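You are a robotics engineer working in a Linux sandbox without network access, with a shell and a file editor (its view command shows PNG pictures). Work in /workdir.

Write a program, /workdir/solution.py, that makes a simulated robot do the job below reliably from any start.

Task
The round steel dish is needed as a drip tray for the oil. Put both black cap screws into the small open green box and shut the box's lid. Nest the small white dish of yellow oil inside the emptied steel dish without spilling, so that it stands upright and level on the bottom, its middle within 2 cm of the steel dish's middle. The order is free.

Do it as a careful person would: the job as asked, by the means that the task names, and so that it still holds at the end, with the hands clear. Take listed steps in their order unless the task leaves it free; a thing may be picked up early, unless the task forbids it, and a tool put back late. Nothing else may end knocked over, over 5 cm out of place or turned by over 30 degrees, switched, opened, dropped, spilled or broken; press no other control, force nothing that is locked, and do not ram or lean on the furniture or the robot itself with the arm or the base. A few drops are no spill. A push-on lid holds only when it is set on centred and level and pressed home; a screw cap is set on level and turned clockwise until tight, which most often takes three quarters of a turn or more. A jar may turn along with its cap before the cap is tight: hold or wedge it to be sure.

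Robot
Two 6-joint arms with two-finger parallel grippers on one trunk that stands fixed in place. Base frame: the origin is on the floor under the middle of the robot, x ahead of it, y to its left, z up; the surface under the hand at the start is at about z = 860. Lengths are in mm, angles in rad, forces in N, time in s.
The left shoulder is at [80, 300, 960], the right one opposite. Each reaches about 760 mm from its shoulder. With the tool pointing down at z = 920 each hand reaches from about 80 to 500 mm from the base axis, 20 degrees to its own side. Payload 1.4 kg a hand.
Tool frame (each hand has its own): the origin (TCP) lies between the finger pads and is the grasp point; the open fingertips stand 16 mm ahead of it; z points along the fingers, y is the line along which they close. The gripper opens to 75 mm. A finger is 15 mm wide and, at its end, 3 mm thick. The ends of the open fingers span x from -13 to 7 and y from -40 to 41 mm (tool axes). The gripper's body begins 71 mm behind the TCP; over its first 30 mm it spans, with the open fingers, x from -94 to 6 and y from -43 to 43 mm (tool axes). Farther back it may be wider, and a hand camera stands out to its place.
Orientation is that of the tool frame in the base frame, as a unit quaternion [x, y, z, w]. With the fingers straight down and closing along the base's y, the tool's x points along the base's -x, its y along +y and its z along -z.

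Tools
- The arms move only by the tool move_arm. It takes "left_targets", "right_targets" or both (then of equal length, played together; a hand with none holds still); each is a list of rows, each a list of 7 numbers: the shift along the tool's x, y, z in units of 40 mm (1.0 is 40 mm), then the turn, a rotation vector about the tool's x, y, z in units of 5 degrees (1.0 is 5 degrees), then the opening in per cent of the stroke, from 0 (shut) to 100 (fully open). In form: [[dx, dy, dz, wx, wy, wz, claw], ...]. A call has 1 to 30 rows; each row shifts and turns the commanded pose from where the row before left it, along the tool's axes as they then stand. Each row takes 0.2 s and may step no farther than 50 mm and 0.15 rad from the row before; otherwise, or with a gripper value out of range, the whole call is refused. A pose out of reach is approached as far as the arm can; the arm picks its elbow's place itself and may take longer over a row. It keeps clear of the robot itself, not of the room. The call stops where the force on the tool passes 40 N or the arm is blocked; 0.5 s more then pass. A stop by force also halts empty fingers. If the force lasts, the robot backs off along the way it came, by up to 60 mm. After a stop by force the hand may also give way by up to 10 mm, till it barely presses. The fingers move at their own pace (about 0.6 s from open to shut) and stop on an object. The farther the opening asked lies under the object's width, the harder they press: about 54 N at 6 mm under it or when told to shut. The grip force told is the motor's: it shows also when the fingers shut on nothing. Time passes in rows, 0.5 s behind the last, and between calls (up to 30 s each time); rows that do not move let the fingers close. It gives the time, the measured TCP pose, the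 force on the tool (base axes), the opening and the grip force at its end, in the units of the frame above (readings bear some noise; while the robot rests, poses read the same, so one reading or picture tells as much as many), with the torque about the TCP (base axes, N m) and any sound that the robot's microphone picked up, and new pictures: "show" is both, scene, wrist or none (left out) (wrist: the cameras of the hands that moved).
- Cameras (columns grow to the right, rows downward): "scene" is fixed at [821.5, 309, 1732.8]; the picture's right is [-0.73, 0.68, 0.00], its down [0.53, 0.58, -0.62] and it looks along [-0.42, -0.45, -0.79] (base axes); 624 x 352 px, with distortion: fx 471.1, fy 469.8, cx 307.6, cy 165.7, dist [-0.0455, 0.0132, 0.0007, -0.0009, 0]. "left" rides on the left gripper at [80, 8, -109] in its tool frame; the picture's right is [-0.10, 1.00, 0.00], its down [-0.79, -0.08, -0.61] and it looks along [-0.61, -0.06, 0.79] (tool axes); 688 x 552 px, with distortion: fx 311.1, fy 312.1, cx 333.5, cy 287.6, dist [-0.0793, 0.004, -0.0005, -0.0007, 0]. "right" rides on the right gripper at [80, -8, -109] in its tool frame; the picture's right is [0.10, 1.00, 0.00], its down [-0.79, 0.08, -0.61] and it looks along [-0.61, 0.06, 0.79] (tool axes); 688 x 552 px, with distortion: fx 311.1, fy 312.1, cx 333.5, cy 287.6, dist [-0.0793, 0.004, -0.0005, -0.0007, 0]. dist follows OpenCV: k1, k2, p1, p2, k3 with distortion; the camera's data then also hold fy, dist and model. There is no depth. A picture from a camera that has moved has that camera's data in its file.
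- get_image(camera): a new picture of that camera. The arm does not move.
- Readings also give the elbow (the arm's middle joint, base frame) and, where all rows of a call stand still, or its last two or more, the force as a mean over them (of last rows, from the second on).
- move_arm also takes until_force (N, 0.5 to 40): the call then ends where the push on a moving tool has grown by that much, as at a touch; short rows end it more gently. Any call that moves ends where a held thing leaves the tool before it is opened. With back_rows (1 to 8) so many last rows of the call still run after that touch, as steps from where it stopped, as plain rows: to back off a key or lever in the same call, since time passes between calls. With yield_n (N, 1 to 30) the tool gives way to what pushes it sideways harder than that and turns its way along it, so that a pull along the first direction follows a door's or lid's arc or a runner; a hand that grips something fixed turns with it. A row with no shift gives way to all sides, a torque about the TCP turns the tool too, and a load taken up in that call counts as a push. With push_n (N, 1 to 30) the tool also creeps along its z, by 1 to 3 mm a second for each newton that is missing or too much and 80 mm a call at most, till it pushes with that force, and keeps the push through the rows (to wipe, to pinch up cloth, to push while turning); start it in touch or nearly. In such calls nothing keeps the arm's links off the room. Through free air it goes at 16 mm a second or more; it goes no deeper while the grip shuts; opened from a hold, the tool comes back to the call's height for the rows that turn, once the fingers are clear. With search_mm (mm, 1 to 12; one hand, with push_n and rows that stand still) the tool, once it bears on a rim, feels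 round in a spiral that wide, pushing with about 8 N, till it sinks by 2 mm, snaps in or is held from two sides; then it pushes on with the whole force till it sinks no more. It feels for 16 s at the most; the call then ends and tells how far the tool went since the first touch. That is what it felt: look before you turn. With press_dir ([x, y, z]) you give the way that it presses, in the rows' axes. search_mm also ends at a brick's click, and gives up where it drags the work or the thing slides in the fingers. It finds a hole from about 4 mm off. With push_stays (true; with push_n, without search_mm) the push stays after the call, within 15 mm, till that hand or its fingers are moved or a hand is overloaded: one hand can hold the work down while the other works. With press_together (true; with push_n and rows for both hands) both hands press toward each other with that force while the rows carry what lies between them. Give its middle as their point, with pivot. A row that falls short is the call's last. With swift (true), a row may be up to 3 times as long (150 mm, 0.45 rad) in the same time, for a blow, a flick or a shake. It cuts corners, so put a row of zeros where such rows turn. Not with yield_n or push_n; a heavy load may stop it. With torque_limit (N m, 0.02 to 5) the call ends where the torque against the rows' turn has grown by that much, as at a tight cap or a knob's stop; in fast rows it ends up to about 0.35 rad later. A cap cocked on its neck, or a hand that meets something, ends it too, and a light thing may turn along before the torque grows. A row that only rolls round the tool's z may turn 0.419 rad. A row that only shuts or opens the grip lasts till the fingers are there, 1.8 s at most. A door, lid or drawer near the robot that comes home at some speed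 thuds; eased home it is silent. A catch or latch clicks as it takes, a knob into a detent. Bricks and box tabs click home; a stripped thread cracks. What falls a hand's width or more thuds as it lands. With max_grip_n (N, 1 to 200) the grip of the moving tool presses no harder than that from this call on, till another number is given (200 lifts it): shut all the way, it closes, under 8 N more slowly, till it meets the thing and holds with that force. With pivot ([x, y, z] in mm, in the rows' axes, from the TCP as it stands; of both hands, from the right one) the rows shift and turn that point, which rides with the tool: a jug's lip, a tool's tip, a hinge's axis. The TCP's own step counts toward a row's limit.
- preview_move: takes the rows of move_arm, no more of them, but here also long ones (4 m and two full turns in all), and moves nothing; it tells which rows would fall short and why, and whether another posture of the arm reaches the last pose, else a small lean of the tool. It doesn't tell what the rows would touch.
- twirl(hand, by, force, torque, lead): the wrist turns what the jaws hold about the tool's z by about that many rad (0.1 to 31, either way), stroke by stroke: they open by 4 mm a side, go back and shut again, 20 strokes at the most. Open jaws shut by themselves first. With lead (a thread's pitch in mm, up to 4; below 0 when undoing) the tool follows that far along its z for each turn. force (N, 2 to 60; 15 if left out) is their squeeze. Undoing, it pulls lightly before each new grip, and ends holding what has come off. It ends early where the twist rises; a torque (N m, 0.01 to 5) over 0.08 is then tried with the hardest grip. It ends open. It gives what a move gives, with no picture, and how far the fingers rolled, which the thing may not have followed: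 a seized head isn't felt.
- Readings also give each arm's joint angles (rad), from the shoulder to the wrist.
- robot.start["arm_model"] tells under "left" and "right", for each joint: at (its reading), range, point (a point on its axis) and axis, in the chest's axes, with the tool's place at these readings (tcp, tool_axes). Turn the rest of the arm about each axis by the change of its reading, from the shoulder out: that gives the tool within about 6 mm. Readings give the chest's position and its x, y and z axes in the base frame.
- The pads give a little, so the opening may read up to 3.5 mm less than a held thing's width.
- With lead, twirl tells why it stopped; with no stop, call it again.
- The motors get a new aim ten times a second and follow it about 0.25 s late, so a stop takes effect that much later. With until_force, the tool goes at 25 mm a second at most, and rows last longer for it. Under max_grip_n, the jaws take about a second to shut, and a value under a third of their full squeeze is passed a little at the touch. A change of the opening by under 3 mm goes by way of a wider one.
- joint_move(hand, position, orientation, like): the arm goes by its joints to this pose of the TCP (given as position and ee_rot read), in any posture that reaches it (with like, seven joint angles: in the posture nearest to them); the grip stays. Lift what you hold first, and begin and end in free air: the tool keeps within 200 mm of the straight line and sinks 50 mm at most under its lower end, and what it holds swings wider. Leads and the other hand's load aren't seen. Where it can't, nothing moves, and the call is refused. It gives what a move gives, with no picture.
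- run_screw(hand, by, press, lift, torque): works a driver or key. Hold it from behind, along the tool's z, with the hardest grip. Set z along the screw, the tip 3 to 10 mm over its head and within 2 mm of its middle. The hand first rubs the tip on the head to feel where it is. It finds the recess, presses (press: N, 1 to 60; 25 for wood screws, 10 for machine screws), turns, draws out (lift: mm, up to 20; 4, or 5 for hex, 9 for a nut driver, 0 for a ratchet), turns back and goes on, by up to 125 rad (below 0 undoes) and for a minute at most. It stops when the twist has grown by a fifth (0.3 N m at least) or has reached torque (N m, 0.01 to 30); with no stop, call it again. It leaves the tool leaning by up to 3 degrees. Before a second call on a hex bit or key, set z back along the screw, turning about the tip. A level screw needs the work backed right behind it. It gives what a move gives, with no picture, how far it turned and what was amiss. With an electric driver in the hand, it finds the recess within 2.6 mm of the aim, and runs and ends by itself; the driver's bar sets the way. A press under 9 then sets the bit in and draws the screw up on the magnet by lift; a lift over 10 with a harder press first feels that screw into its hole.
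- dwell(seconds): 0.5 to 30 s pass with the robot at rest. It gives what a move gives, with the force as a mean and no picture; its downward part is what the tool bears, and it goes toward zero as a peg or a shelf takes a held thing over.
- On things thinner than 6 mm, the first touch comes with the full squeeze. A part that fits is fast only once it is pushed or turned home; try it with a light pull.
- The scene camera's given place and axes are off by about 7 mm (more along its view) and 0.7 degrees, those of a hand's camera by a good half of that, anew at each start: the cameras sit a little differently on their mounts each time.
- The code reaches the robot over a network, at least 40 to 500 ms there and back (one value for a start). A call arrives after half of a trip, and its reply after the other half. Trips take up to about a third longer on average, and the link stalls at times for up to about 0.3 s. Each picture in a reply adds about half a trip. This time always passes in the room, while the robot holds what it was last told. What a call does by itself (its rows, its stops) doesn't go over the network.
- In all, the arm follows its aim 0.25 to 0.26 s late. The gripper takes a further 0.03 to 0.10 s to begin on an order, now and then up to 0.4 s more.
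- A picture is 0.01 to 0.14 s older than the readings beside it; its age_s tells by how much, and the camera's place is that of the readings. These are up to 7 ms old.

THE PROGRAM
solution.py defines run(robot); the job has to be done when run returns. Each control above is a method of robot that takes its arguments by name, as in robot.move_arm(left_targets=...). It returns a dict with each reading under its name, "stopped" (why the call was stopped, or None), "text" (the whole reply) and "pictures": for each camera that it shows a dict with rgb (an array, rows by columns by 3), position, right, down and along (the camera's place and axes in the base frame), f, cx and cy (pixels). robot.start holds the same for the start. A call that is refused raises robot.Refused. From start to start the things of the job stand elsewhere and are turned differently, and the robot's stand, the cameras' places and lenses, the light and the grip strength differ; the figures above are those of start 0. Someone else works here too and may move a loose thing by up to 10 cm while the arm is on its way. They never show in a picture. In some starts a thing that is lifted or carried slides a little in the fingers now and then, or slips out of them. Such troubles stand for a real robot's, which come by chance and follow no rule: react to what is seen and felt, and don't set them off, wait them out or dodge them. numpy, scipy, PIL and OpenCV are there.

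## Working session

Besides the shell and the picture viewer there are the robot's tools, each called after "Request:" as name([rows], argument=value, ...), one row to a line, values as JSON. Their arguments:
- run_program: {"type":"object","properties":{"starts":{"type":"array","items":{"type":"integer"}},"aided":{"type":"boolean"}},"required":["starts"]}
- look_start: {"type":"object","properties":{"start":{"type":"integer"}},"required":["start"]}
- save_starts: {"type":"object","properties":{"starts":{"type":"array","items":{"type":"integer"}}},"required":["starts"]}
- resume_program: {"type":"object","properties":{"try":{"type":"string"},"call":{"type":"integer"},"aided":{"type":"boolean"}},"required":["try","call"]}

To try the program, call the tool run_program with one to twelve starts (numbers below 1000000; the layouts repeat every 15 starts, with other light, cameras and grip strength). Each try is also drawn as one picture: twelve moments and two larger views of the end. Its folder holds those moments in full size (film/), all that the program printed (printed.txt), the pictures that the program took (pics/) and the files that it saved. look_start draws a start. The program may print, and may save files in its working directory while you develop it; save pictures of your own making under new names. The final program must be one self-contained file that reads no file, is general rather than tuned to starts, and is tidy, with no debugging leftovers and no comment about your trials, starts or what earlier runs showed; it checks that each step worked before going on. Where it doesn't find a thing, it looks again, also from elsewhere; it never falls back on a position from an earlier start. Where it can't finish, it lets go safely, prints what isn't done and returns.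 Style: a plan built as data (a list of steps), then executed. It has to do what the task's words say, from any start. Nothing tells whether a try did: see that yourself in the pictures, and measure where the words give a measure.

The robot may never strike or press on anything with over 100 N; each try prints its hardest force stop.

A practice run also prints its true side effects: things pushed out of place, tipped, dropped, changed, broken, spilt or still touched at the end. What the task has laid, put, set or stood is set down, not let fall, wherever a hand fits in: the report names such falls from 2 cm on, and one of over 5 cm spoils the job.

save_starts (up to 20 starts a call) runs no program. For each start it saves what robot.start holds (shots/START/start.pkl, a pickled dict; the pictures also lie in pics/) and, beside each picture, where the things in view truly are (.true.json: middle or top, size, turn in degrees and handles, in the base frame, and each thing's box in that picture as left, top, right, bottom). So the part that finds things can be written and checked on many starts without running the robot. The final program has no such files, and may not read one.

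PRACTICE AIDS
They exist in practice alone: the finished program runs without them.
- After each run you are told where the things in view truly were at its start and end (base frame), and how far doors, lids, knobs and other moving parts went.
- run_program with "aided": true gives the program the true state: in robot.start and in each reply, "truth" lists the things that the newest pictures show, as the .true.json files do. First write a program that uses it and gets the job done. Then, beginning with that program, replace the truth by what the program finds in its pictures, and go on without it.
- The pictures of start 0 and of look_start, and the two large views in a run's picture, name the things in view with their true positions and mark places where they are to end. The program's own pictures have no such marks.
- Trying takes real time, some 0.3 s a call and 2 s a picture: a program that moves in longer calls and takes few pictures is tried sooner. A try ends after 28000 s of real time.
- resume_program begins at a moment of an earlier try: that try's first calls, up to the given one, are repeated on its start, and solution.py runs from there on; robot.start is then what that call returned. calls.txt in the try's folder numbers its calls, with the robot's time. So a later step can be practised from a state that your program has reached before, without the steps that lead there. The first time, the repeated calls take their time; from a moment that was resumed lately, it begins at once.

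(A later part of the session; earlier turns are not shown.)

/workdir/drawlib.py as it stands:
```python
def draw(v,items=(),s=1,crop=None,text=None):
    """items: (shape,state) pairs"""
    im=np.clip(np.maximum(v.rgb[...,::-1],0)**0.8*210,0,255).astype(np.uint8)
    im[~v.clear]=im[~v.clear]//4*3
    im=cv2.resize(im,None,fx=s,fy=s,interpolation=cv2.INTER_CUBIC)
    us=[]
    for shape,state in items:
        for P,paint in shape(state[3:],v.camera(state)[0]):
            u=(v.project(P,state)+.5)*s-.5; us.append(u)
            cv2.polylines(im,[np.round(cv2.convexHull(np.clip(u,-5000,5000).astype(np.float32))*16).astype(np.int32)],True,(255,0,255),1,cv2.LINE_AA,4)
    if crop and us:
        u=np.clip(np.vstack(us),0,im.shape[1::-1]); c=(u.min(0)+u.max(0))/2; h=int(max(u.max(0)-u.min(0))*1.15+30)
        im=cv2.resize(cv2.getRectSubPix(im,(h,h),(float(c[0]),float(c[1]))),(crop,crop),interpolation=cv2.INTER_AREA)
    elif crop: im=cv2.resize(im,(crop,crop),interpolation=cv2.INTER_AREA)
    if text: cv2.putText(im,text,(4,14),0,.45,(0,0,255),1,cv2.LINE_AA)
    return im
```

View /workdir/pics/a.png

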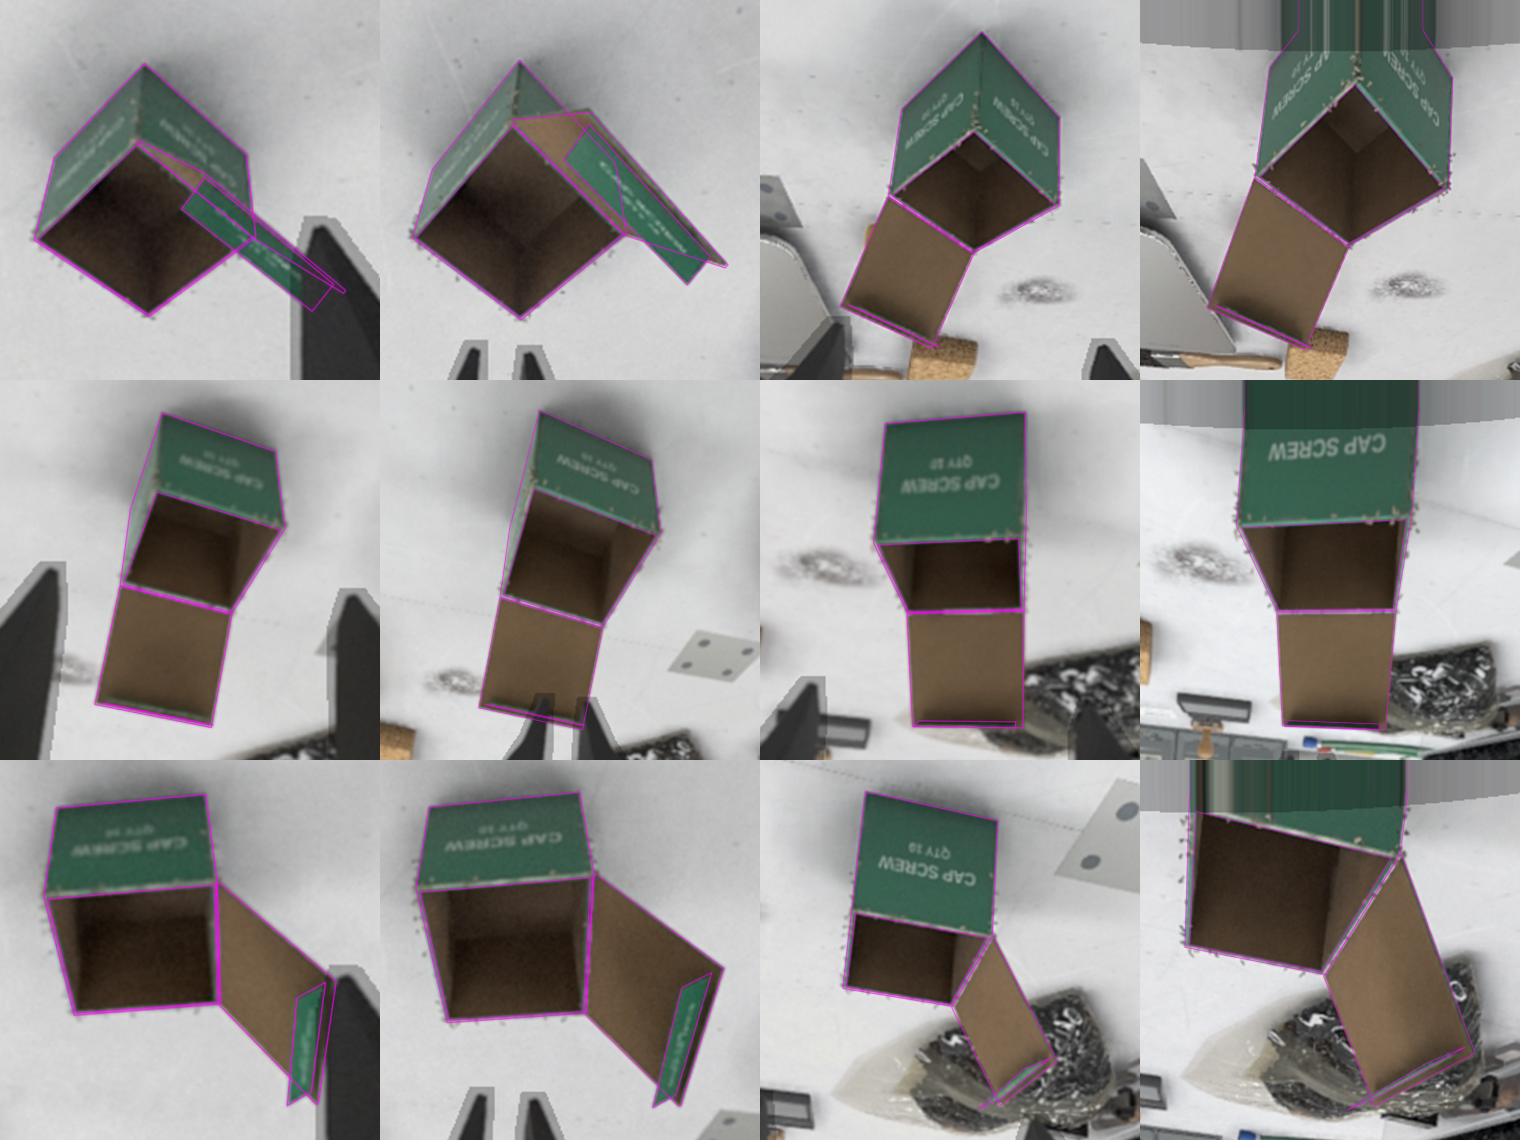

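```bash
cd /workdir && ls && cat build.sh && cat src/a_head.py src/b_view.py
```

```text
__pycache__
build.sh
devhooks.py
devlib.py
drawlib.py
dv.py
e1.py
e2.py
fits.pkl
kin.py
pics
plot.py
runs
sheet.py
shots
solution.py
src
start0
t1.py
t10.py
t11.py
t12.py
t13.py
t2.py
t3.py
t4.py
t5.py
t6.py
t7.py
t8.py
t9.py
vs.py
#!/bin/bash
# build.sh final | dev | exp FILE
cd /workdir
case $1 in
 final) cat src/[a-y]*.py > solution.py;;
 dev) cat src/[a-y]*.py devhooks.py > solution.py;;
 exp) cat src/[a-y]*.py $2 devhooks.py > solution.py;;
esac
python -m py_compile solution.py
"""Screws from the steel dish into the green box, lid shut, the bowl of oil nested in the steel dish.

The arms' readings are off by millimetres and degrees, so every thing is found by fitting its shape to a
hand camera's picture just before it is touched. Such a fit also tells the hand's level: how far it truly
leans about x and y, and how much higher it truly is, than it reads.
"""
from collections import namedtuple

import cv2
import numpy as np
from scipy.ndimage import gaussian_filter1d
from scipy.spatial.transform import Rotation

# Shapes, in mm. Heights are over the bench; circles are given as radius and height.
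BENCH = 860.0
UP = np.array([0.0, 0.0, 1.0])
STEEL_FLOOR = 14.0
STEEL_RIM, STEEL_MOUTH, STEEL_FLOOR_EDGE = (75.0, 42.0), (72.5, 43.0), (63.9, 12.6)
BOWL_WALL = ((42.6, 29.0), (38.8, 15.0), (31.0, 6.0), (22.0, 0.0))
BOWL_RIM, BOWL_MOUTH, OIL_EDGE = (41.3, 29.5), (40.2, 29.5), (37.5, 21.4)
SCREW_HEAD, SCREW_SHANK, SCREW_LENGTH = 12.0, 6.2, 31.7
BOX_HALF, BOX_DEPTH, BOX_HEIGHT, BOX_WALL = 28.0, 28.0, 54.0, 1.0
LID_LENGTH, FLAP_AT, FLAP_DEPTH, FLAP_HALF = 56.0, 53.0, 11.0, 25.0
# Cross-sections of a finger: tool z, least and greatest tool x, thickness.
FINGER = np.array([[16.0, -6.0, 6.0, 2.8], [-10.0, -26.0, 6.8, 6.8], [-62.0, -54.0, 8.0, 22.5]])

Fit = namedtuple("Fit", "state match count")


def turn(vector):
    return Rotation.from_rotvec(vector).as_matrix()


def heading(angle):
    return np.array([np.cos(angle), np.sin(angle), 0.0])


def unit(vector):
    return vector / np.linalg.norm(vector)


def at(place, height):
    """The point so high over a place on the bench."""
    return np.array([place[0], place[1], BENCH + height])


def apart(one, other):
    return np.hypot(one[0] - other[0], one[1] - other[1])


def ring(radius, height, count=72):
    angle = np.arange(count) * 2 * np.pi / count
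    return np.c_[radius * np.cos(angle), radius * np.sin(angle), np.full(count, height)]


def block(xs, ys, zs):
    return np.array([[x, y, z] for x in xs for y in ys for z in zs], float)


# ---------------------------------------------------------------- shapes
# A shape turns a thing's numbers into convex parts, (corner points, paint), from the back to the front.

def finger_parts(width):
    parts = []
    for side in (-1, 1):
        cuts = [block((x0, x1), (side * width / 2, side * (width / 2 + thick)), (z,))
                for z, x0, x1, thick in FINGER]
        parts += [np.vstack(pair) for pair in zip(cuts, cuts[1:])]
    return parts


def seen_through(mouth, disc, eye):
    """The outline of as much of a disc as shows from the eye through the round mouth above it."""
    points = ring(*disc)
    through = points + (eye - points) * (mouth[1] - disc[1]) / max(eye[2] - disc[1], mouth[1] - disc[1] + 3)
    out = np.hypot(through[:, 0], through[:, 1]) / mouth[0]
    points[out > 1] = np.c_[through[:, :2] / out[:, None], np.full(len(out), mouth[1])][out > 1]
    return points


def steel_shape(place, eye):
    foot = at(place, 0)
    return [(ring(*STEEL_RIM) + foot, "wall"), (seen_through(STEEL_MOUTH, STEEL_FLOOR_EDGE, eye - foot) + foot, "shine")]


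def bowl_body(place, eye):
    foot = at(place, 0)
    return [(np.vstack([ring(*circle, 24) for circle in BOWL_WALL]) + foot, "glaze"),
            (seen_through(BOWL_MOUTH, OIL_EDGE, eye - foot) + foot, "oil")]


def bowl_shape(place, eye):
    foot = at(place, 0)
    return [(ring(*BOWL_RIM) + foot, "rim"), (seen_through(BOWL_MOUTH, OIL_EDGE, eye - foot) + foot, "oil")]


def screw_parts(foot, axis):
    """A screw by the middle of its head's face and the direction of its shank."""
    side = unit(np.cross(axis, [0.6, 0.7, 0.39]))
    axes = np.array([side, np.cross(axis, side), axis])
    head = np.vstack([ring(SCREW_HEAD, 0, 24), ring(SCREW_HEAD, 1, 24), ring(SCREW_SHANK, 7, 24)])
    shank = np.vstack([ring(SCREW_SHANK, 6, 24), ring(SCREW_SHANK, SCREW_LENGTH - 0.5, 24)])
    return [(points @ axes + foot, "black") for points in (head, shank)]


def resting_screw(numbers, floor):
    """Foot and axis of a screw that stands on its head (x, y) or lies (x, y, heading) on a floor."""
    if len(numbers) == 2:
        return at(numbers, floor), UP
    axis = unit(heading(numbers[2]) - 0.18 * UP)
    return at(numbers, floor + SCREW_HEAD) - 10 * heading(numbers[2]), axis


def box_frames(box):
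    """Frames of the box (x along the hinge, y away from it) and of its lid (y from the hinge to the flap)."""
    foot, axes = at(box, 0), turn(box[2] * UP)
    return foot, axes, foot + axes @ [0, -BOX_DEPTH, BOX_HEIGHT + 0.5], axes @ turn([box[3], 0, 0])


def box_shape(box, eye):
    foot, axes, hinge, lid_axes = box_frames(box)
    across, along = np.array([-BOX_HALF, BOX_HALF]), np.array([-BOX_DEPTH, BOX_DEPTH])
    inset = np.array([BOX_WALL, -BOX_WALL])
    body = [(block(across, along, (0, BOX_HEIGHT)) @ axes.T + foot, "green"),
            (block(across + inset, along + inset, (BOX_HEIGHT,)) @ axes.T + foot, "card")]
    lid, label, flap = (points @ lid_axes.T + hinge for points in (
        block(across, (0, LID_LENGTH), (-0.5, 0.5)),
        block(across + 3 * inset, (3, LID_LENGTH - 3), (0.5,)),
        block((-FLAP_HALF, FLAP_HALF), (FLAP_AT,), (0, -FLAP_DEPTH))))
    if (eye - hinge) @ lid_axes[:, 2] < 0:
        return body + [(lid, "card"), (flap, "green")]
    top = [(lid, "green"), (label, "label")]
    return body + [(flap, "green")] + top if box[3] > 0.2 else body + top


# ---------------------------------------------------------------- pictures

class View:
    """A picture, freed of distortion and colour cast, with the camera that took it.

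    A state is the camera's level followed by a shape's numbers, of which the first two are its place."""
    BORDER = 40

    def __init__(self, picture):
        rgb = picture["rgb"]
        lens = np.array([[picture["f"], 0, picture["cx"]],
                         [0, picture.get("fy", picture["f"]), picture["cy"]], [0, 0, 1.0]])
        self.lens = lens + [[0, 0, self.BORDER], [0, 0, self.BORDER], [0, 0, 0]]
        size = (rgb.shape[1] + 2 * self.BORDER, rgb.shape[0] + 2 * self.BORDER)
        maps = cv2.initUndistortRectifyMap(lens, np.array(picture.get("dist", np.zeros(5)), float),
                                           None, self.lens, size, cv2.CV_32FC1)
        self.clear = cv2.remap(np.ones(rgb.shape[:2], np.uint8), *maps, cv2.INTER_NEAREST) > 0
        pixels = rgb[::4, ::4].reshape(-1, 3).astype(float)
        light = pixels.sum(1)
        bright = pixels[(light >= np.percentile(light, 70)) & (light <= np.percentile(light, 92))]
        self.rgb = cv2.remap(rgb.astype(np.float32), *maps, cv2.INTER_CUBIC, borderMode=cv2.BORDER_REPLICATE)
        self.rgb /= np.maximum(np.median(bright, 0), 1).astype(np.float32)
        self.eye = self.pivot = np.array(picture["position"], float)
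        self.axes = Rotation.from_matrix(np.array([picture[k] for k in ("right", "down", "along")]).T).as_matrix()
        self.close, self.level, self.level_spread = False, np.zeros(3), np.array([0.003, 0.003, 2.0])
        self.sort_paints()

    def sort_paints(self):
        """A paint's shade drops at its outline; its cover tells, from -1 to 1, whether a pixel has that paint."""
        red, green, blue = cv2.split(cv2.GaussianBlur(self.rgb, (0, 0), 0.6))
        grey = self.grey = (red + green + blue) / 3
        yellow = cv2.GaussianBlur((red + green) / 2 - blue, (0, 0), 0.6)
        self.shade = {"wall": -grey, "shine": grey, "black": -np.minimum(grey, 0.7), "oil": -blue,
                      "rim": red + 2 * np.clip(yellow, -0.02, 0.05),
                      "green": 3 * (green - red) - 0.5 * grey, "card": 2 * (red - green) - grey}
        red, green, blue = np.log(np.maximum(cv2.split(cv2.GaussianBlur(self.rgb, (0, 0), 0.9)), 0) + 0.06)
        tests = {"green": [(green - red - 0.10) / 0.06, (green - blue) / 0.04],
                 "card": [(red - green - 0.08) / 0.06, (red - blue - 0.14) / 0.08, (0.75 - grey) / 0.1],
                 "oil": [(green - blue - 0.10) / 0.06, (0.06 + 0.15 * (green - blue) - (red - green)) / 0.04,
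                         (red - green + 0.08) / 0.04, (grey - 0.3) / 0.1],
                 "glaze": [(yellow - 0.03) / 0.02, (grey - 0.45) / 0.1, (0.12 - green + blue) / 0.04],
                 "rust": [(red - blue - 0.10) / 0.06, (0.55 - red + blue) / 0.1, (red - green - 0.04) / 0.03,
                          (grey - 0.25) / 0.1],
                 "black": [(0.30 - grey) / 0.06, (0.16 - abs(red - blue)) / 0.06, (0.16 - abs(red - green)) / 0.06]}
        self.cover = {paint: np.clip(np.min(values, 0), -1, 1).astype(np.float32) for paint, values in tests.items()}

    def camera(self, level=None):
        """The camera's place and axes, put right by a level."""
        level = self.level if level is None else level
        lean = turn([level[0], level[1], 0])
        return self.pivot + lean @ (self.eye - self.pivot) + level[2] * UP, lean @ self.axes

    def project(self, points, level=None):
        eye, axes = self.camera(level)
        rays = (points - eye) @ axes @ self.lens.T
        return rays[..., :2] / np.maximum(rays[..., 2:], 15.0)

    def locate(self, pixel, height):
        """Where the ray through a pixel meets a height over the bench."""
        eye, axes = self.camera()
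        ray = axes @ np.linalg.solve(self.lens, [*pixel, 1.0])
        return eye + ray * (BENCH + height - eye[2]) / min(ray[2], -0.02)

    def sample(self, image, pixels):
        spots = np.ascontiguousarray(pixels, np.float32).reshape(-1, pixels.shape[-2], 2)
        smooth = image.dtype == np.float32
        values = cv2.remap(image if smooth else image.astype(np.uint8), spots, None,
                           cv2.INTER_LINEAR if smooth else cv2.INTER_NEAREST)
        return values.reshape(pixels.shape[:-1])

    def hide(self, parts, margin=4):
        mask = np.zeros(self.clear.shape, np.uint8)
        for points in parts:
            fill(mask, self.project(points), 1)
        self.clear = self.clear & (cv2.dilate(mask, np.ones((2 * margin + 1,) * 2, np.uint8)) == 0)

    def blobs(self, paint, height, least, most):
        """Places of the patches of a paint whose areas, in square mm, lie between two bounds; largest first."""
        mask = ((self.cover[paint] > 0) & self.clear).astype(np.uint8)
        _, _, stats, middles = cv2.connectedComponentsWithStats(mask)
        found = []
        for area, middle in zip(stats[1:, cv2.CC_STAT_AREA], middles[1:]):
            if area > 8:
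                place = self.locate(middle, height)
                size = area * (np.linalg.norm(place - self.eye) / self.lens[0, 0]) ** 2
                if least < size < most and in_workspace(place):
                    found.append((size, place[:2]))
        return [place for _, place in sorted(found, key=lambda item: -item[0])]

    def overlap(self, shape, state):
        """The summed cover of the pixels under a shape's parts, each for its own paint, and their number."""
        parts = shape(state[3:], self.camera(state)[0])
        outlines = [self.project(points, state) for points, _ in parts]
        corners = np.vstack(outlines)
        low = np.clip(corners.min(0), 0, np.array(self.clear.shape[::-1]) - 1).astype(int)
        high = np.clip(corners.max(0) + 2, low + 1, self.clear.shape[::-1]).astype(int)
        window = np.s_[low[1]:high[1], low[0]:high[0]]
        canvas = np.zeros(self.clear[window].shape, np.uint8)
        paints = list({paint for _, paint in parts} & set(self.cover))
        for outline, (_, paint) in zip(outlines, parts):
            fill(canvas, outline - low, paints.index(paint) + 1 if paint in paints else 0)
        canvas *= self.clear[window]
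        chosen = [self.cover[paint][window][canvas == index] for index, paint in enumerate(paints, 1)]
        return sum(c.sum() for c in chosen), sum(c.size for c in chosen)

    def moves(self, state):
        """Steps in a state: across the line of sight and, for a camera of doubtful level, along it and round it."""
        middle = at(state[3:], 25)
        ray = unit(middle - self.eye)
        side = unit(np.cross(ray, UP))
        ahead = np.cross(UP, side)
        if self.level_spread[2] < 3:
            steps = [np.r_[0, 0, 0, 8 * way[:2]] for way in (side, ahead)]
        else:
            steps = [np.r_[0, 0, -shift[2], shift[:2]] for shift in (8 * side, 8 * np.cross(ray, side), 12 * ray)]
            for lean in (0.06 * side, 0.06 * ahead) if self.level_spread[0] > 0.02 else ():
                swing = np.cross(lean, middle - self.pivot)
                steps.append(np.r_[lean[:2], -swing[2], swing[:2]])
        return [np.r_[step, np.zeros(len(state) - 5)] for step in steps]

    def plausible(self, state):
        return np.all(abs(state[:3] - self.level) < 3 * self.level_spread)

    def climb(self, shape, state, steps=(), rounds=3):
        """Moves a shape, in ever smaller steps, till it covers its paints best; steps are for its further numbers."""
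        moves = self.moves(state)[:5 if rounds > 3 else 3]
        moves += [np.r_[np.zeros(5), row] for row in np.diag(steps) if row.any()]
        best = self.overlap(shape, state)[0]
        for scale in 0.5 ** np.arange(rounds):
            for _ in range(8):
                before = best
                for move in moves:
                    for trial in (state + scale * move, state - scale * move):
                        value = self.overlap(shape, trial)[0] if self.plausible(trial) else best
                        if value > best:
                            best, state = value, trial
                            break
                if best == before:
                    break
        return best, state

    def outline(self, parts, level):
        """Visible spots on the parts' outlines: the corners between which they lie, where, normals and paints."""
        outlines = [self.project(points, level) for points, _ in parts]
        canvas = np.zeros(self.clear.shape, np.uint8)
        for index, outline in enumerate(outlines, 1):
            fill(canvas, outline, index)
        paints = np.array([""] + [paint for _, paint in parts])
        corners, found, first = np.vstack(outlines), [], 0
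        for index, outline in enumerate(outlines, 1):
            a = cv2.convexHull(outline.astype(np.float32), returnPoints=False)[:, 0] + first
            b, first = np.roll(a, -1), first + len(outline)
            ends = np.r_[0, np.cumsum(np.linalg.norm(corners[b] - corners[a], axis=1))]
            if paints[index] not in self.shade or ends[-1] < 8:
                continue
            run = np.arange(1, ends[-1], np.clip(ends[-1] / 120, 2.5, 50))
            side = np.searchsorted(ends, run) - 1
            share = (run - ends[side]) / np.diff(ends)[side]
            a, b = a[side], b[side]
            step = corners[b] - corners[a]
            spot, normal = corners[a] + share[:, None] * step, step[:, ::-1] * [1, -1] / np.diff(ends)[side, None]
            inner, outer = self.sample(canvas, spot - 1.5 * normal), self.sample(canvas, spot + 2.5 * normal)
            seen = (inner <= index) & (outer < index) & (paints[outer] != paints[index])
            seen &= self.sample(self.clear, spot) > 0
            found.append([v[seen] for v in (a, b, share, normal, np.full(len(a), paints[index]))])
        return [np.concatenate(column) for column in zip(*found)] if found else [[]] * 5

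    def gaps(self, spots, normal, paints, reach):
        """How far from each spot, along its normal, the picture has the edge, and how sure that is."""
        blur, offsets = max(reach / 4, 0.5), np.arange(-1.5 * reach - 3, 1.5 * reach + 3.1, 0.5)
        lines = spots[:, None] + offsets[:, None] * normal[:, None]
        profile = np.zeros(lines.shape[:2])
        for paint in set(paints):
            for slide in (-1, 0, 1):
                beside = lines + slide * normal[:, None, ::-1] * [1, -1]
                profile[paints == paint] += self.sample(self.shade[paint], beside[paints == paint]) / 3
        drop = -5 * np.hypot(blur, 1.1) * gaussian_filter1d(profile, 2 * blur, order=1, mode="nearest")
        drop[paints == "rim"] = -24 * gaussian_filter1d(profile[paints == "rim"], 2.4, order=2, mode="nearest")
        peak = np.zeros_like(drop)
        peak[:, 1:-1] = drop[:, 1:-1] * (drop[:, 1:-1] >= np.maximum(drop[:, :-2], drop[:, 2:]))
        peak *= self.sample(self.clear, lines) * (abs(offsets) <= reach + 0.5)
        best = np.argmax(np.minimum(peak, 0.2 + 0.2 * peak) * np.exp(-0.7 * (offsets / reach) ** 2), 1)
        best, rows = np.clip(best, 1, len(offsets) - 2), np.arange(len(spots))
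        before, top, after = (drop[rows, best + k] for k in (-1, 0, 1))
        fine = 0.25 * np.clip((after - before) / np.maximum(2 * top - before - after, 1e-6), -1, 1)
        return offsets[best] + fine, np.clip(peak[rows, best] / 0.08, 0, 1) ** 2

    def fit(self, shape, state, spread, reaches):
        """Moves a shape, and the camera's level, till its outline lies on the picture's edges."""
        prior, sigma = np.r_[self.level, state[3:]], np.r_[self.level_spread, spread]
        for reach in reaches:
            eye = self.camera(state)[0]
            a, b, share, normal, paints = self.outline(shape(state[3:], eye), state)
            if len(a) < 12:
                return Fit(state, 0.0, len(a))

            def spots(numbers):
                corners = self.project(np.vstack([points for points, _ in shape(numbers[3:], eye)]), numbers)
                return corners[a] + share[:, None] * (corners[b] - corners[a])

            here = spots(state)
            gap, trust = self.gaps(here, normal, paints, reach)
            steps = np.diag(np.minimum(sigma, 1.0) * 1e-3)
            slope = np.array([((spots(state + s) - here) * normal).sum(1) / s.sum() for s in steps]).T
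            slope[abs(slope * sigma) > 1e4] = 0
            change = np.zeros(len(state))
            for scale in (reach, reach / 2, reach / 3, reach / 3):
                weight = trust / (1 + ((gap - slope @ change) / scale) ** 2) ** 2 / (1.5 + scale) ** 2
                change = np.linalg.solve(slope.T @ (slope * weight[:, None]) + np.diag(sigma ** -2.0),
                                         slope.T @ (weight * gap) + (prior - state) / sigma ** 2)
            state = state + change
        return Fit(state, np.mean(trust * (abs(gap - slope @ change) < 1.2)) * self.plausible(state), len(a))

    def best_fit(self, shape, starts, spread, enough=0.9):
        """The best of the fits from some states and, while that matches poorly, from states around it."""
        def worth(fit):
            return fit.match ** 2 * fit.count

        reaches = (8, 6, 4, 3, 2, 2) if self.close else (3, 2, 2)
        best = max((self.fit(shape, start, spread, reaches) for start in starts), key=worth)
        for _ in range(3 if self.close else 0):
            before = best
            for move in self.moves(best.state)[::-1]:
                for way in (0.6, -0.6):
                    if 0.25 < best.match < enough:
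                        best = max(best, self.fit(shape, best.state + way * move, spread, reaches[1:]), key=worth)
            if worth(best) < 1.1 * worth(before):
                break
        return best


def in_workspace(place):
    return (place[..., 0] > 250) & (np.hypot(place[..., 0] - 60, abs(place[..., 1]) - 300) < 790)


def fill(canvas, outline, value):
    hull = cv2.convexHull(np.clip(outline, -4000, 4000).astype(np.float32))
    cv2.fillConvexPoly(canvas, np.round(hull * 16).astype(np.int32), int(value), shift=4)
```

```bash
cd /workdir && cat src/c_find.py src/d_hand.py src/e_room.py devhooks.py
```

```text
# ---------------------------------------------------------------- finding the things
# Each finder gives the best fit of its thing, near a place if that is given, or None.

def find_steel(view, near=None):
    """The steel dish shows as a dark arc of wall between the bright bench and its own rusty floor."""
    light = np.log(np.maximum(cv2.GaussianBlur(view.grey, (0, 0), 1.0), 0) + 0.1)
    rust = cv2.GaussianBlur((view.cover["rust"] > 0).astype(np.float32), (0, 0), 1.5)

    def likeness(places, level):
        feet = np.c_[places, np.full(len(places), BENCH)][:, None]
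        away = feet - view.eye
        far = (ring(1, 0, 32) * away).sum(-1) > -0.1 * np.linalg.norm(away[..., :2], axis=-1)
        spots = [view.project(feet + ring(*circle, 32), level)
                 for circle in ((84, 41), (70, 27), (52, 12), (34, 12), (16, 12))]
        bench, wall, floor = (view.sample(light, spot) for spot in spots[:3])
        far &= (view.sample(view.clear, spots[0]) > 0) & (view.sample(view.clear, spots[1]) > 0)
        arc = np.clip((bench - wall) / 0.4, -0.5, 1) + 0.5 * np.clip((floor - wall) / 0.25, -1, 1) - (wall < -1.3)
        stains = view.sample(rust, np.concatenate(spots[3:], 1)).mean(1)
        return (arc * far).sum(1) / (far.sum(1) + 3) / 1.3 * np.clip(stains / 0.12, 0.6, 1)

    span = np.arange(-780, 781, 6.0)
    grid = np.stack(np.meshgrid(span + 600, span), -1).reshape(-1, 2)
    grid = grid[in_workspace(grid) & (True if near is None else apart(grid.T, near) < 170)]
    if not len(grid):
        return None
    starts = [np.r_[view.level, grid[np.argmax(likeness(grid, view.level))]]]
    if view.close:
        middle = at(starts[0][3:], 27)
        ray = middle + 65 * unit((middle - view.eye) * [1, 1, 0]) - view.eye
        starts = [starts[0] + share * np.r_[0, 0, -ray[2], ray[:2]] for share in np.arange(-0.21, 0.22, 0.07)]
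        starts += [np.r_[view.level, near[:2]]] if near is not None else []
        starts = [view.fit(steel_shape, start, [30, 30], (18, 14, 10)).state for start in starts]
    fit = view.best_fit(steel_shape, starts, [30, 30], 0.85)
    sure = fit.match > 0.55 if view.close else fit.match > 0.25 and likeness(fit.state[None, 3:], fit.state)[0] > 0.6
    return fit if sure and fit.count > 50 else None


def find_bowl(view, near=None):
    seeds = [seed for seed in view.blobs("oil", OIL_EDGE[1], 150, 9000) if near is None or apart(seed, near) < 170]
    rough = [view.climb(bowl_body, np.r_[view.level, seed], rounds=4) for seed in seeds[:4]]
    fits = [view.best_fit(bowl_shape, [state], [30, 30], 0.85) for score, state in rough if score > 0]
    for fit in sorted(fits, key=lambda fit: -fit.match):
        paint, area = view.overlap(bowl_body, fit.state)
        if fit.match > (0.6 if view.close else 0.35) and fit.count > 30 and paint > 0.1 * area:
            return fit
    return None


def find_box(view, near=None, angles=(2.1,)):
    """The box's numbers are its place, its turn and its lid's angle; the lid is sought near each of the angles."""
    seeds = []
    for seed in view.blobs("green", BOX_HEIGHT / 2, 250, 14000):
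        if (near is None or apart(seed, near) < 190) and all(apart(seed, other) > 70 for other in seeds):
            seeds.append(seed)

    def search(guesses):
        rough = sorted((view.climb(box_shape, np.r_[view.level, guess], [0.2, 0], 2) for guess in guesses),
                       key=lambda item: -item[0])
        starts = [view.climb(box_shape, state, [0.15, 0.2], 4)[1] for _, state in rough[:4]]
        fit = view.best_fit(box_shape, starts, [30, 30, 0.3, 0.3], 0.8)
        paint, area = view.overlap(box_shape, fit.state)
        sound = fit.match > 0.5 and fit.count > 25 and paint > 0.25 * area and -0.2 < fit.state[6] < 2.8
        return fit if sound else None

    fits = []
    if near is not None:
        fits.append(search([[*place, near[2], angle] for place in [near[:2]] + seeds[:1] for angle in angles]))
    if seeds and not any(fit and fit.match > 0.75 for fit in fits):
        fits.append(search([[*seed, yaw, angle] for seed in seeds[:3]
                            for yaw in np.arange(12) * np.pi / 6 for angle in angles]))
    return max(filter(None, fits), key=lambda fit: fit.match, default=None)


def find_screws(view, floor, wanted):
    """Fits of the screws that rest on a floor, at places for which wanted is true."""
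    def shape(numbers, eye):
        return screw_parts(*resting_screw(numbers, floor))

    found, clear = [], view.clear
    for seed in [seed for seed in view.blobs("black", floor + 12, 90, 2200) if wanted(seed)][:5]:
        for _ in range(2):
            stands = [view.climb(shape, np.r_[view.level, seed])[1]]
            lies = [view.climb(shape, np.r_[view.level, seed, yaw], [0.4]) for yaw in np.arange(6) * np.pi / 3]
            lies = [state for _, state in sorted(lies, key=lambda item: -item[0])[:2]]
            fits = [view.best_fit(shape, starts, [15, 15, 0.5][:len(starts[0]) - 3], 0.75) for starts in (stands, lies)]
            scores = [(fit.match * view.overlap(shape, fit.state)[0], fit) for fit in fits]
            fit = max(scores, key=lambda item: item[0])[1]
            paint, area = view.overlap(shape, fit.state)
            if fit.match < 0.5 or fit.count < 14 or paint < 0.2 * area or not wanted(fit.state[3:]):
                break
            found.append(fit)
            view.hide([points for points, _ in shape(fit.state[3:], None)], 2)
    view.clear = clear
    return found


# ---------------------------------------------------------------- the hands
# A pose is a position and a matrix whose columns are the tool's axes.

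def aim(azimuth, tilt, roll=0.0):
    """Tool axes that lean from straight down toward an azimuth; at no roll the fingers close across it."""
    return turn(azimuth * UP) @ turn([0, -tilt, 0]) @ np.diag([-1.0, 1.0, -1.0]) @ turn([0, 0, roll])


def angle_between(axes, other):
    return Rotation.from_matrix(axes.T @ other).magnitude()


def along_edges(points, step=4.0):
    """Points along the open line through some points."""
    return np.vstack([np.linspace(a, b, 2 + int(np.linalg.norm(b - a) / step)) for a, b in zip(points, points[1:])])


def body_parts(width):
    return [block((-94, 10), (-width / 2 - 25, width / 2 + 25), (-62, -90)), block((-94, 10), (-50, 50), (-65, -100))]


def hand_points(width):
    """Points on the fingers, the gripper's body, the camera and the wrist, in the tool frame."""
    lines = [along_edges(np.array([[cut[x], side * (width / 2 + outer * cut[3]), cut[0]] for cut in FINGER]))
             for side in (-1, 1) for x in (1, 2) for outer in (0, 1)]
    lines += [along_edges(np.array([[-6, y, 16], [6, y, 16]])) for y in (-width / 2 - 2, width / 2 + 2)]
    half = max(50, width / 2 + 25)
    lines += [along_edges(np.array([[x, -half, -64], [x, half, -64]]), 10) for x in np.linspace(-94, 10, 8)]
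    lines += [ring(22, 0, 12) @ turn(axis) + [88, 0, -116] for axis in np.pi / 2 * np.eye(3)]
    lines += [along_edges(np.array([[10, 0, -110], [80, 0, -110]]), 10)]
    lines += [ring(50, z, 16) + [-44, 0, 0] for z in (-110, -150, -190)]
    return np.vstack(lines)


class Hand:
    def __init__(self, robot, side):
        self.robot, self.side, self.reading = robot, side, robot.start
        self.shoulder = np.array([60.0, 300.0 if side == "left" else -300.0, 960.0])
        self.level, self.levelled_at = np.zeros(3), None
        self.opening = 75.0
        self.mount = self.find_mount(robot.start["pictures"][side])

    def read_pose(self):
        return (np.array(self.reading[self.side + "_position"], float),
                Rotation.from_quat(self.reading[self.side + "_ee_rot"]).as_matrix())

    @property
    def position(self):
        return self.read_pose()[0] + self.level[2] * UP

    @property
    def axes(self):
        return turn([*self.level[:2], 0]) @ self.read_pose()[1]

    @property
    def width(self):
        return self.reading[self.side + "_grip_width"]

    def as_read(self, position, axes):
        return position - self.level[2] * UP, turn([*self.level[:2], 0]).T @ axes

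    def azimuth(self, place):
        return np.arctan2(place[1] - self.shoulder[1], place[0] - self.shoulder[0])

    def reaches(self, position, axes, bend=0.4):
        """Whether the arm takes a pose with its elbow bent and its wrist's joints inside their ranges."""
        position, axes = self.as_read(position, axes)
        wrist = position - axes @ [44.4, 0, 166] - self.shoulder
        out = unit(wrist * [1, 1, 0])
        side = np.cross(UP, out)
        link = unit(axes[:, 2] - side * (axes[:, 2] @ side))
        joint = wrist - 74.1 * link - 20 * out
        cosine = (joint @ joint - 264.0 ** 2 - 252.2 ** 2) / (2 * 264.0 * 252.2)
        if not -0.6 < cosine < np.cos(bend):
            return False
        forearm = np.arctan2(joint[2], joint @ out) - np.arctan2(264 * np.sqrt(1 - cosine ** 2), 252.2 + 264 * cosine)
        pitch = forearm - np.arctan2(link[2], link @ out) - 0.235
        back = np.cross(link, side)
        roll = np.arctan2(axes[:, 1] @ back, -axes[:, 0] @ back)
        return abs(pitch) < 1.45 and abs(axes[:, 2] @ side) < 0.95 and abs(roll) < 1.95

    def find_mount(self, picture):
        """The camera's true place and axes in the tool frame, from the outlines of the fingers."""
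        view, (position, axes) = View(picture), self.read_pose()
        view.eye = view.pivot = axes.T @ (view.eye - position)
        view.axes, view.level_spread = axes.T @ view.axes, np.full(3, 1e-5)
        view.clear[int(view.lens[1, 2]) + 90:] = False

        def shape(error, eye):
            return [((points - eye) @ turn(error[3:]).T + eye + error[:3], "black") for points in finger_parts(self.width)]

        error = view.fit(shape, np.zeros(9), [4, 4, 4, 0.004, 0.004, 0.004], (20, 14, 10, 8, 5, 3, 2)).state[3:]
        return view.eye - turn(error[3:]).T @ error[:3], turn(error[3:]).T @ view.axes

    def look(self, held=()):
        """A view from the hand, with the hand itself and the held parts (tool frame) masked."""
        view = View(self.robot.get_image(camera=self.side)["pictures"][self.side])
        position, axes = self.read_pose()
        view.eye, view.axes, view.pivot = position + axes @ self.mount[0], axes @ self.mount[1], position
        doubt = 1.0
        if self.levelled_at is not None:
            moved = np.linalg.norm(position - self.levelled_at[0]) + 200 * angle_between(axes, self.levelled_at[1])
            doubt = min(0.25 + moved / 300, 1.0)
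        view.close, view.level, view.level_spread = True, self.level, doubt * np.array([0.05, 0.05, 8.0])
        parts = finger_parts(self.width) + body_parts(self.width) + list(held)
        view.hide([points @ view_axes.T + origin for points in parts for origin, view_axes in [(self.position, self.axes)]])
        return view

    def adopt(self, fit):
        """Takes over the level that a fit found, and gives the thing's numbers."""
        self.level, self.levelled_at = fit.state[:3], self.read_pose()
        return fit.state[3:]

    def run_rows(self, rows, **options):
        for first in range(0, len(rows), 30):
            self.reading = self.robot.move_arm(**{self.side + "_targets": rows[first:first + 30]}, **options)
            if self.reading["stopped"]:
                return False
        return True

    def move(self, poses, pace=30.0, **options):
        """Goes through poses in straight lines, at so many mm a row; tells whether nothing stopped it."""
        rows, (position, axes) = [], self.read_pose()
        for goal, goal_axes in (self.as_read(*pose) for pose in poses):
            spin = Rotation.from_matrix(axes.T @ goal_axes).as_rotvec()
            count = 1 + int(max(np.linalg.norm(goal - position), 300 * np.linalg.norm(spin)) / pace)
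            for _ in range(count):
                shift = axes.T @ (goal - position) / count
                rows.append([*(shift / 40).tolist(), *(np.degrees(spin) / count / 5).tolist(), self.opening / 0.75])
                axes = axes @ turn(spin / count)
            position = goal
        return self.run_rows(rows, **options)

    def settle(self, position, axes, pace=15.0, within=1.5, **options):
        """Goes to a pose and makes up for what the soft joints leave of the way."""
        for _ in range(5):
            if np.linalg.norm(self.position - position) < within and angle_between(self.axes, axes) < 0.02:
                break
            if not self.move([(position, axes)], pace, **options):
                return False
        return True

    def grip(self, opening, **options):
        self.opening = float(opening)
        return self.run_rows([[0.0] * 6 + [self.opening / 0.75]] * 2, **options)


# ---------------------------------------------------------------- keeping clear
# An obstacle is a list of posts: x, y, top and radius.

def posts(points, radius=1.0):
    return np.c_[points, np.full(len(points), radius)]


def steel_posts(place):
    return np.vstack([posts(ring(*circle, 120) + at(place, 0), 1.5) for circle in ((74, 42), (70, 28), (66, 17))]
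                     + [posts([at(place, STEEL_FLOOR)], 66)])


def bowl_posts(place):
    return posts([at(place, BOWL_RIM[1] + 1)], BOWL_WALL[0][0])


def screw_posts(foot, axis):
    lying = np.hypot(axis[0], axis[1])
    return np.array([[*(foot + run * axis + radius * lying * UP), radius] for run, radius in
                     ((2, 12), (7, 8), (12, 6.5), (19, 6.5), (26, 6.5), (SCREW_LENGTH - 5 * lying, 6.5))])


def box_posts(box):
    foot, axes, hinge, lid_axes = box_frames(box)
    corners = np.array([[-1, -1], [1, -1], [1, 1], [-1, 1], [-1, -1]]) * [BOX_HALF - 1, BOX_DEPTH - 1]
    walls = along_edges(np.c_[corners, np.full(5, BOX_HEIGHT)], 2) @ axes.T + foot
    across = np.linspace(1 - BOX_HALF, BOX_HALF - 1, 19)
    lid = np.vstack([block(across, np.linspace(0, LID_LENGTH, 15), (0,)),
                     block(across[1:-1], (FLAP_AT,), np.linspace(0, -FLAP_DEPTH, 4))]) @ lid_axes.T + hinge
    return np.vstack([posts(walls, 1.5), posts(lid), posts([at(box, 2)], 27)])


class Terrain:
    """The heights of the obstacles over the bench, each widened by a margin and raised by a gap."""
    CORNER = np.array([100.0, -800.0])

    def __init__(self, obstacles, margin, gap=0.0):
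        self.tops = np.full((1600, 900), BENCH + gap, np.float32)
        every = np.vstack([np.zeros((0, 4)), *obstacles])
        for x, y, top, radius in every[np.argsort(every[:, 2])]:
            middle = np.round(16 * ([x, y] - self.CORNER)).astype(int).tolist()
            cv2.circle(self.tops, middle, int(16 * (radius + margin)), float(top + gap), -1, shift=4)

    def lowest(self, places, points):
        """The least height, over each of the places, of an origin that carries points which must stay clear."""
        cells = np.round(np.asarray(places)[..., None, :2] + points[:, :2] - self.CORNER).astype(int)
        cells = np.clip(cells, 0, np.array(self.tops.shape[::-1]) - 1)
        return (self.tops[cells[..., 1], cells[..., 0]] - points[:, 2]).max(-1)


# ---------------------------------------------------------------- DEV HOOKS (not in the final program)
import pickle as _pk, os as _os, traceback as _tb
exec(open('/workdir/drawlib.py').read())
np.set_printoptions(suppress=True, precision=1, linewidth=200, legacy='1.25')
_LOG = open('dbg.txt', 'w'); _N = [0]; _REC = []; _TRUTH = {}
def dbg(*a):
    print(*a, file=_LOG, flush=True)
class _Robot:
    def __init__(s, r):
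        s._r = r; s.start = r.start; s.Refused = r.Refused; s.n = 0; s.note(r.start)
    def note(s, reply):
        T = {}
        for t in reply.get('truth', []) or []:
            if 'centre' in t: T.setdefault(t['name'], []).append(t)
        _TRUTH.update(T); return T
    def __getattr__(s, k):
        f = getattr(s._r, k)
        def g(**kw):
            reply = f(**kw); s.n += 1; s.note(reply)
            if k == 'move_arm':
                for side in ('left', 'right'):
                    rows = kw.get(side + '_targets')
                    if rows:
                        txt = reply['text']; snd = [l for l in txt.split('\n') if 'sound' in l.lower() or 'heard' in l.lower()]
                        dbg(f"#{s.n} t{reply['time_s']:.1f} {side[0]} {len(rows)}r {np.linalg.norm(np.array(rows)[:,:3].sum(0))*40:.1f}mm ->", np.array(reply[side + '_position']),
                            'F', np.array(reply[side + '_ft_force']), 'w', reply[side + '_grip_width'], reply['stopped'] or '', *snd)
            return reply
        return g
_look = Hand.look
def _look2(self, *a, **k):
    v = _look(self, *a, **k); _N[0] += 1; v.number = _N[0]
    _pk.dump(dict(rgb=v.rgb.astype(np.float16), clear=np.packbits(v.clear), **{k: getattr(v, k) for k in ('lens', 'eye', 'axes', 'pivot', 'close', 'level', 'level_spread')},
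                  pose=self.read_pose(), width=self.width, side=self.side, truth=dict(_TRUTH)), open(f'v{_N[0]:02d}.pkl', 'wb'))
    cv2.imwrite(f'v{_N[0]:02d}.jpg', draw(v, text=f'{_N[0]}'))
    return v
Hand.look = _look2
def _show(v, items):
    n = getattr(v, 'number', 0); v.items = getattr(v, 'items', []) + items
    cv2.imwrite(f'v{n:02d}.jpg', draw(v, v.items, text=f'{n}'))
def _wrap(name, shape):
    f = globals()[name]
    def g(view, *a, **k):
        r = f(view, *a, **k); fits = r if isinstance(r, list) else [r] if r else []
        sh = shape(*a, **k)
        dbg(f"  v{getattr(view, 'number', 0)} {name}", *[f"lv {np.degrees(x.state[:2])} {x.state[2]:.1f} n {x.state[3:5]} {np.degrees(x.state[5:])} m{x.match:.2f}/{x.count}" for x in fits] or ['NONE'])
        _show(view, [(sh, x.state) for x in fits])
        return r
    globals()[name] = g
_wrap('find_steel', lambda *a, **k: steel_shape); _wrap('find_bowl', lambda *a, **k: bowl_shape); _wrap('find_box', lambda *a, **k: box_shape)
_wrap('find_screws', lambda floor, *a, **k: (lambda n, e: screw_parts(*resting_screw(n, floor))))
def tr(*names):
    for n in names:
        for t in _TRUTH.get(n, []): dbg('   TRUE', n, t['centre'], t.get('yaw', ''), t.get('tilt', ''), t.get('now', ''))
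_run = run
def run(robot):
    try: _run(_Robot(robot))
    except Exception: dbg(_tb.format_exc()); raise
```

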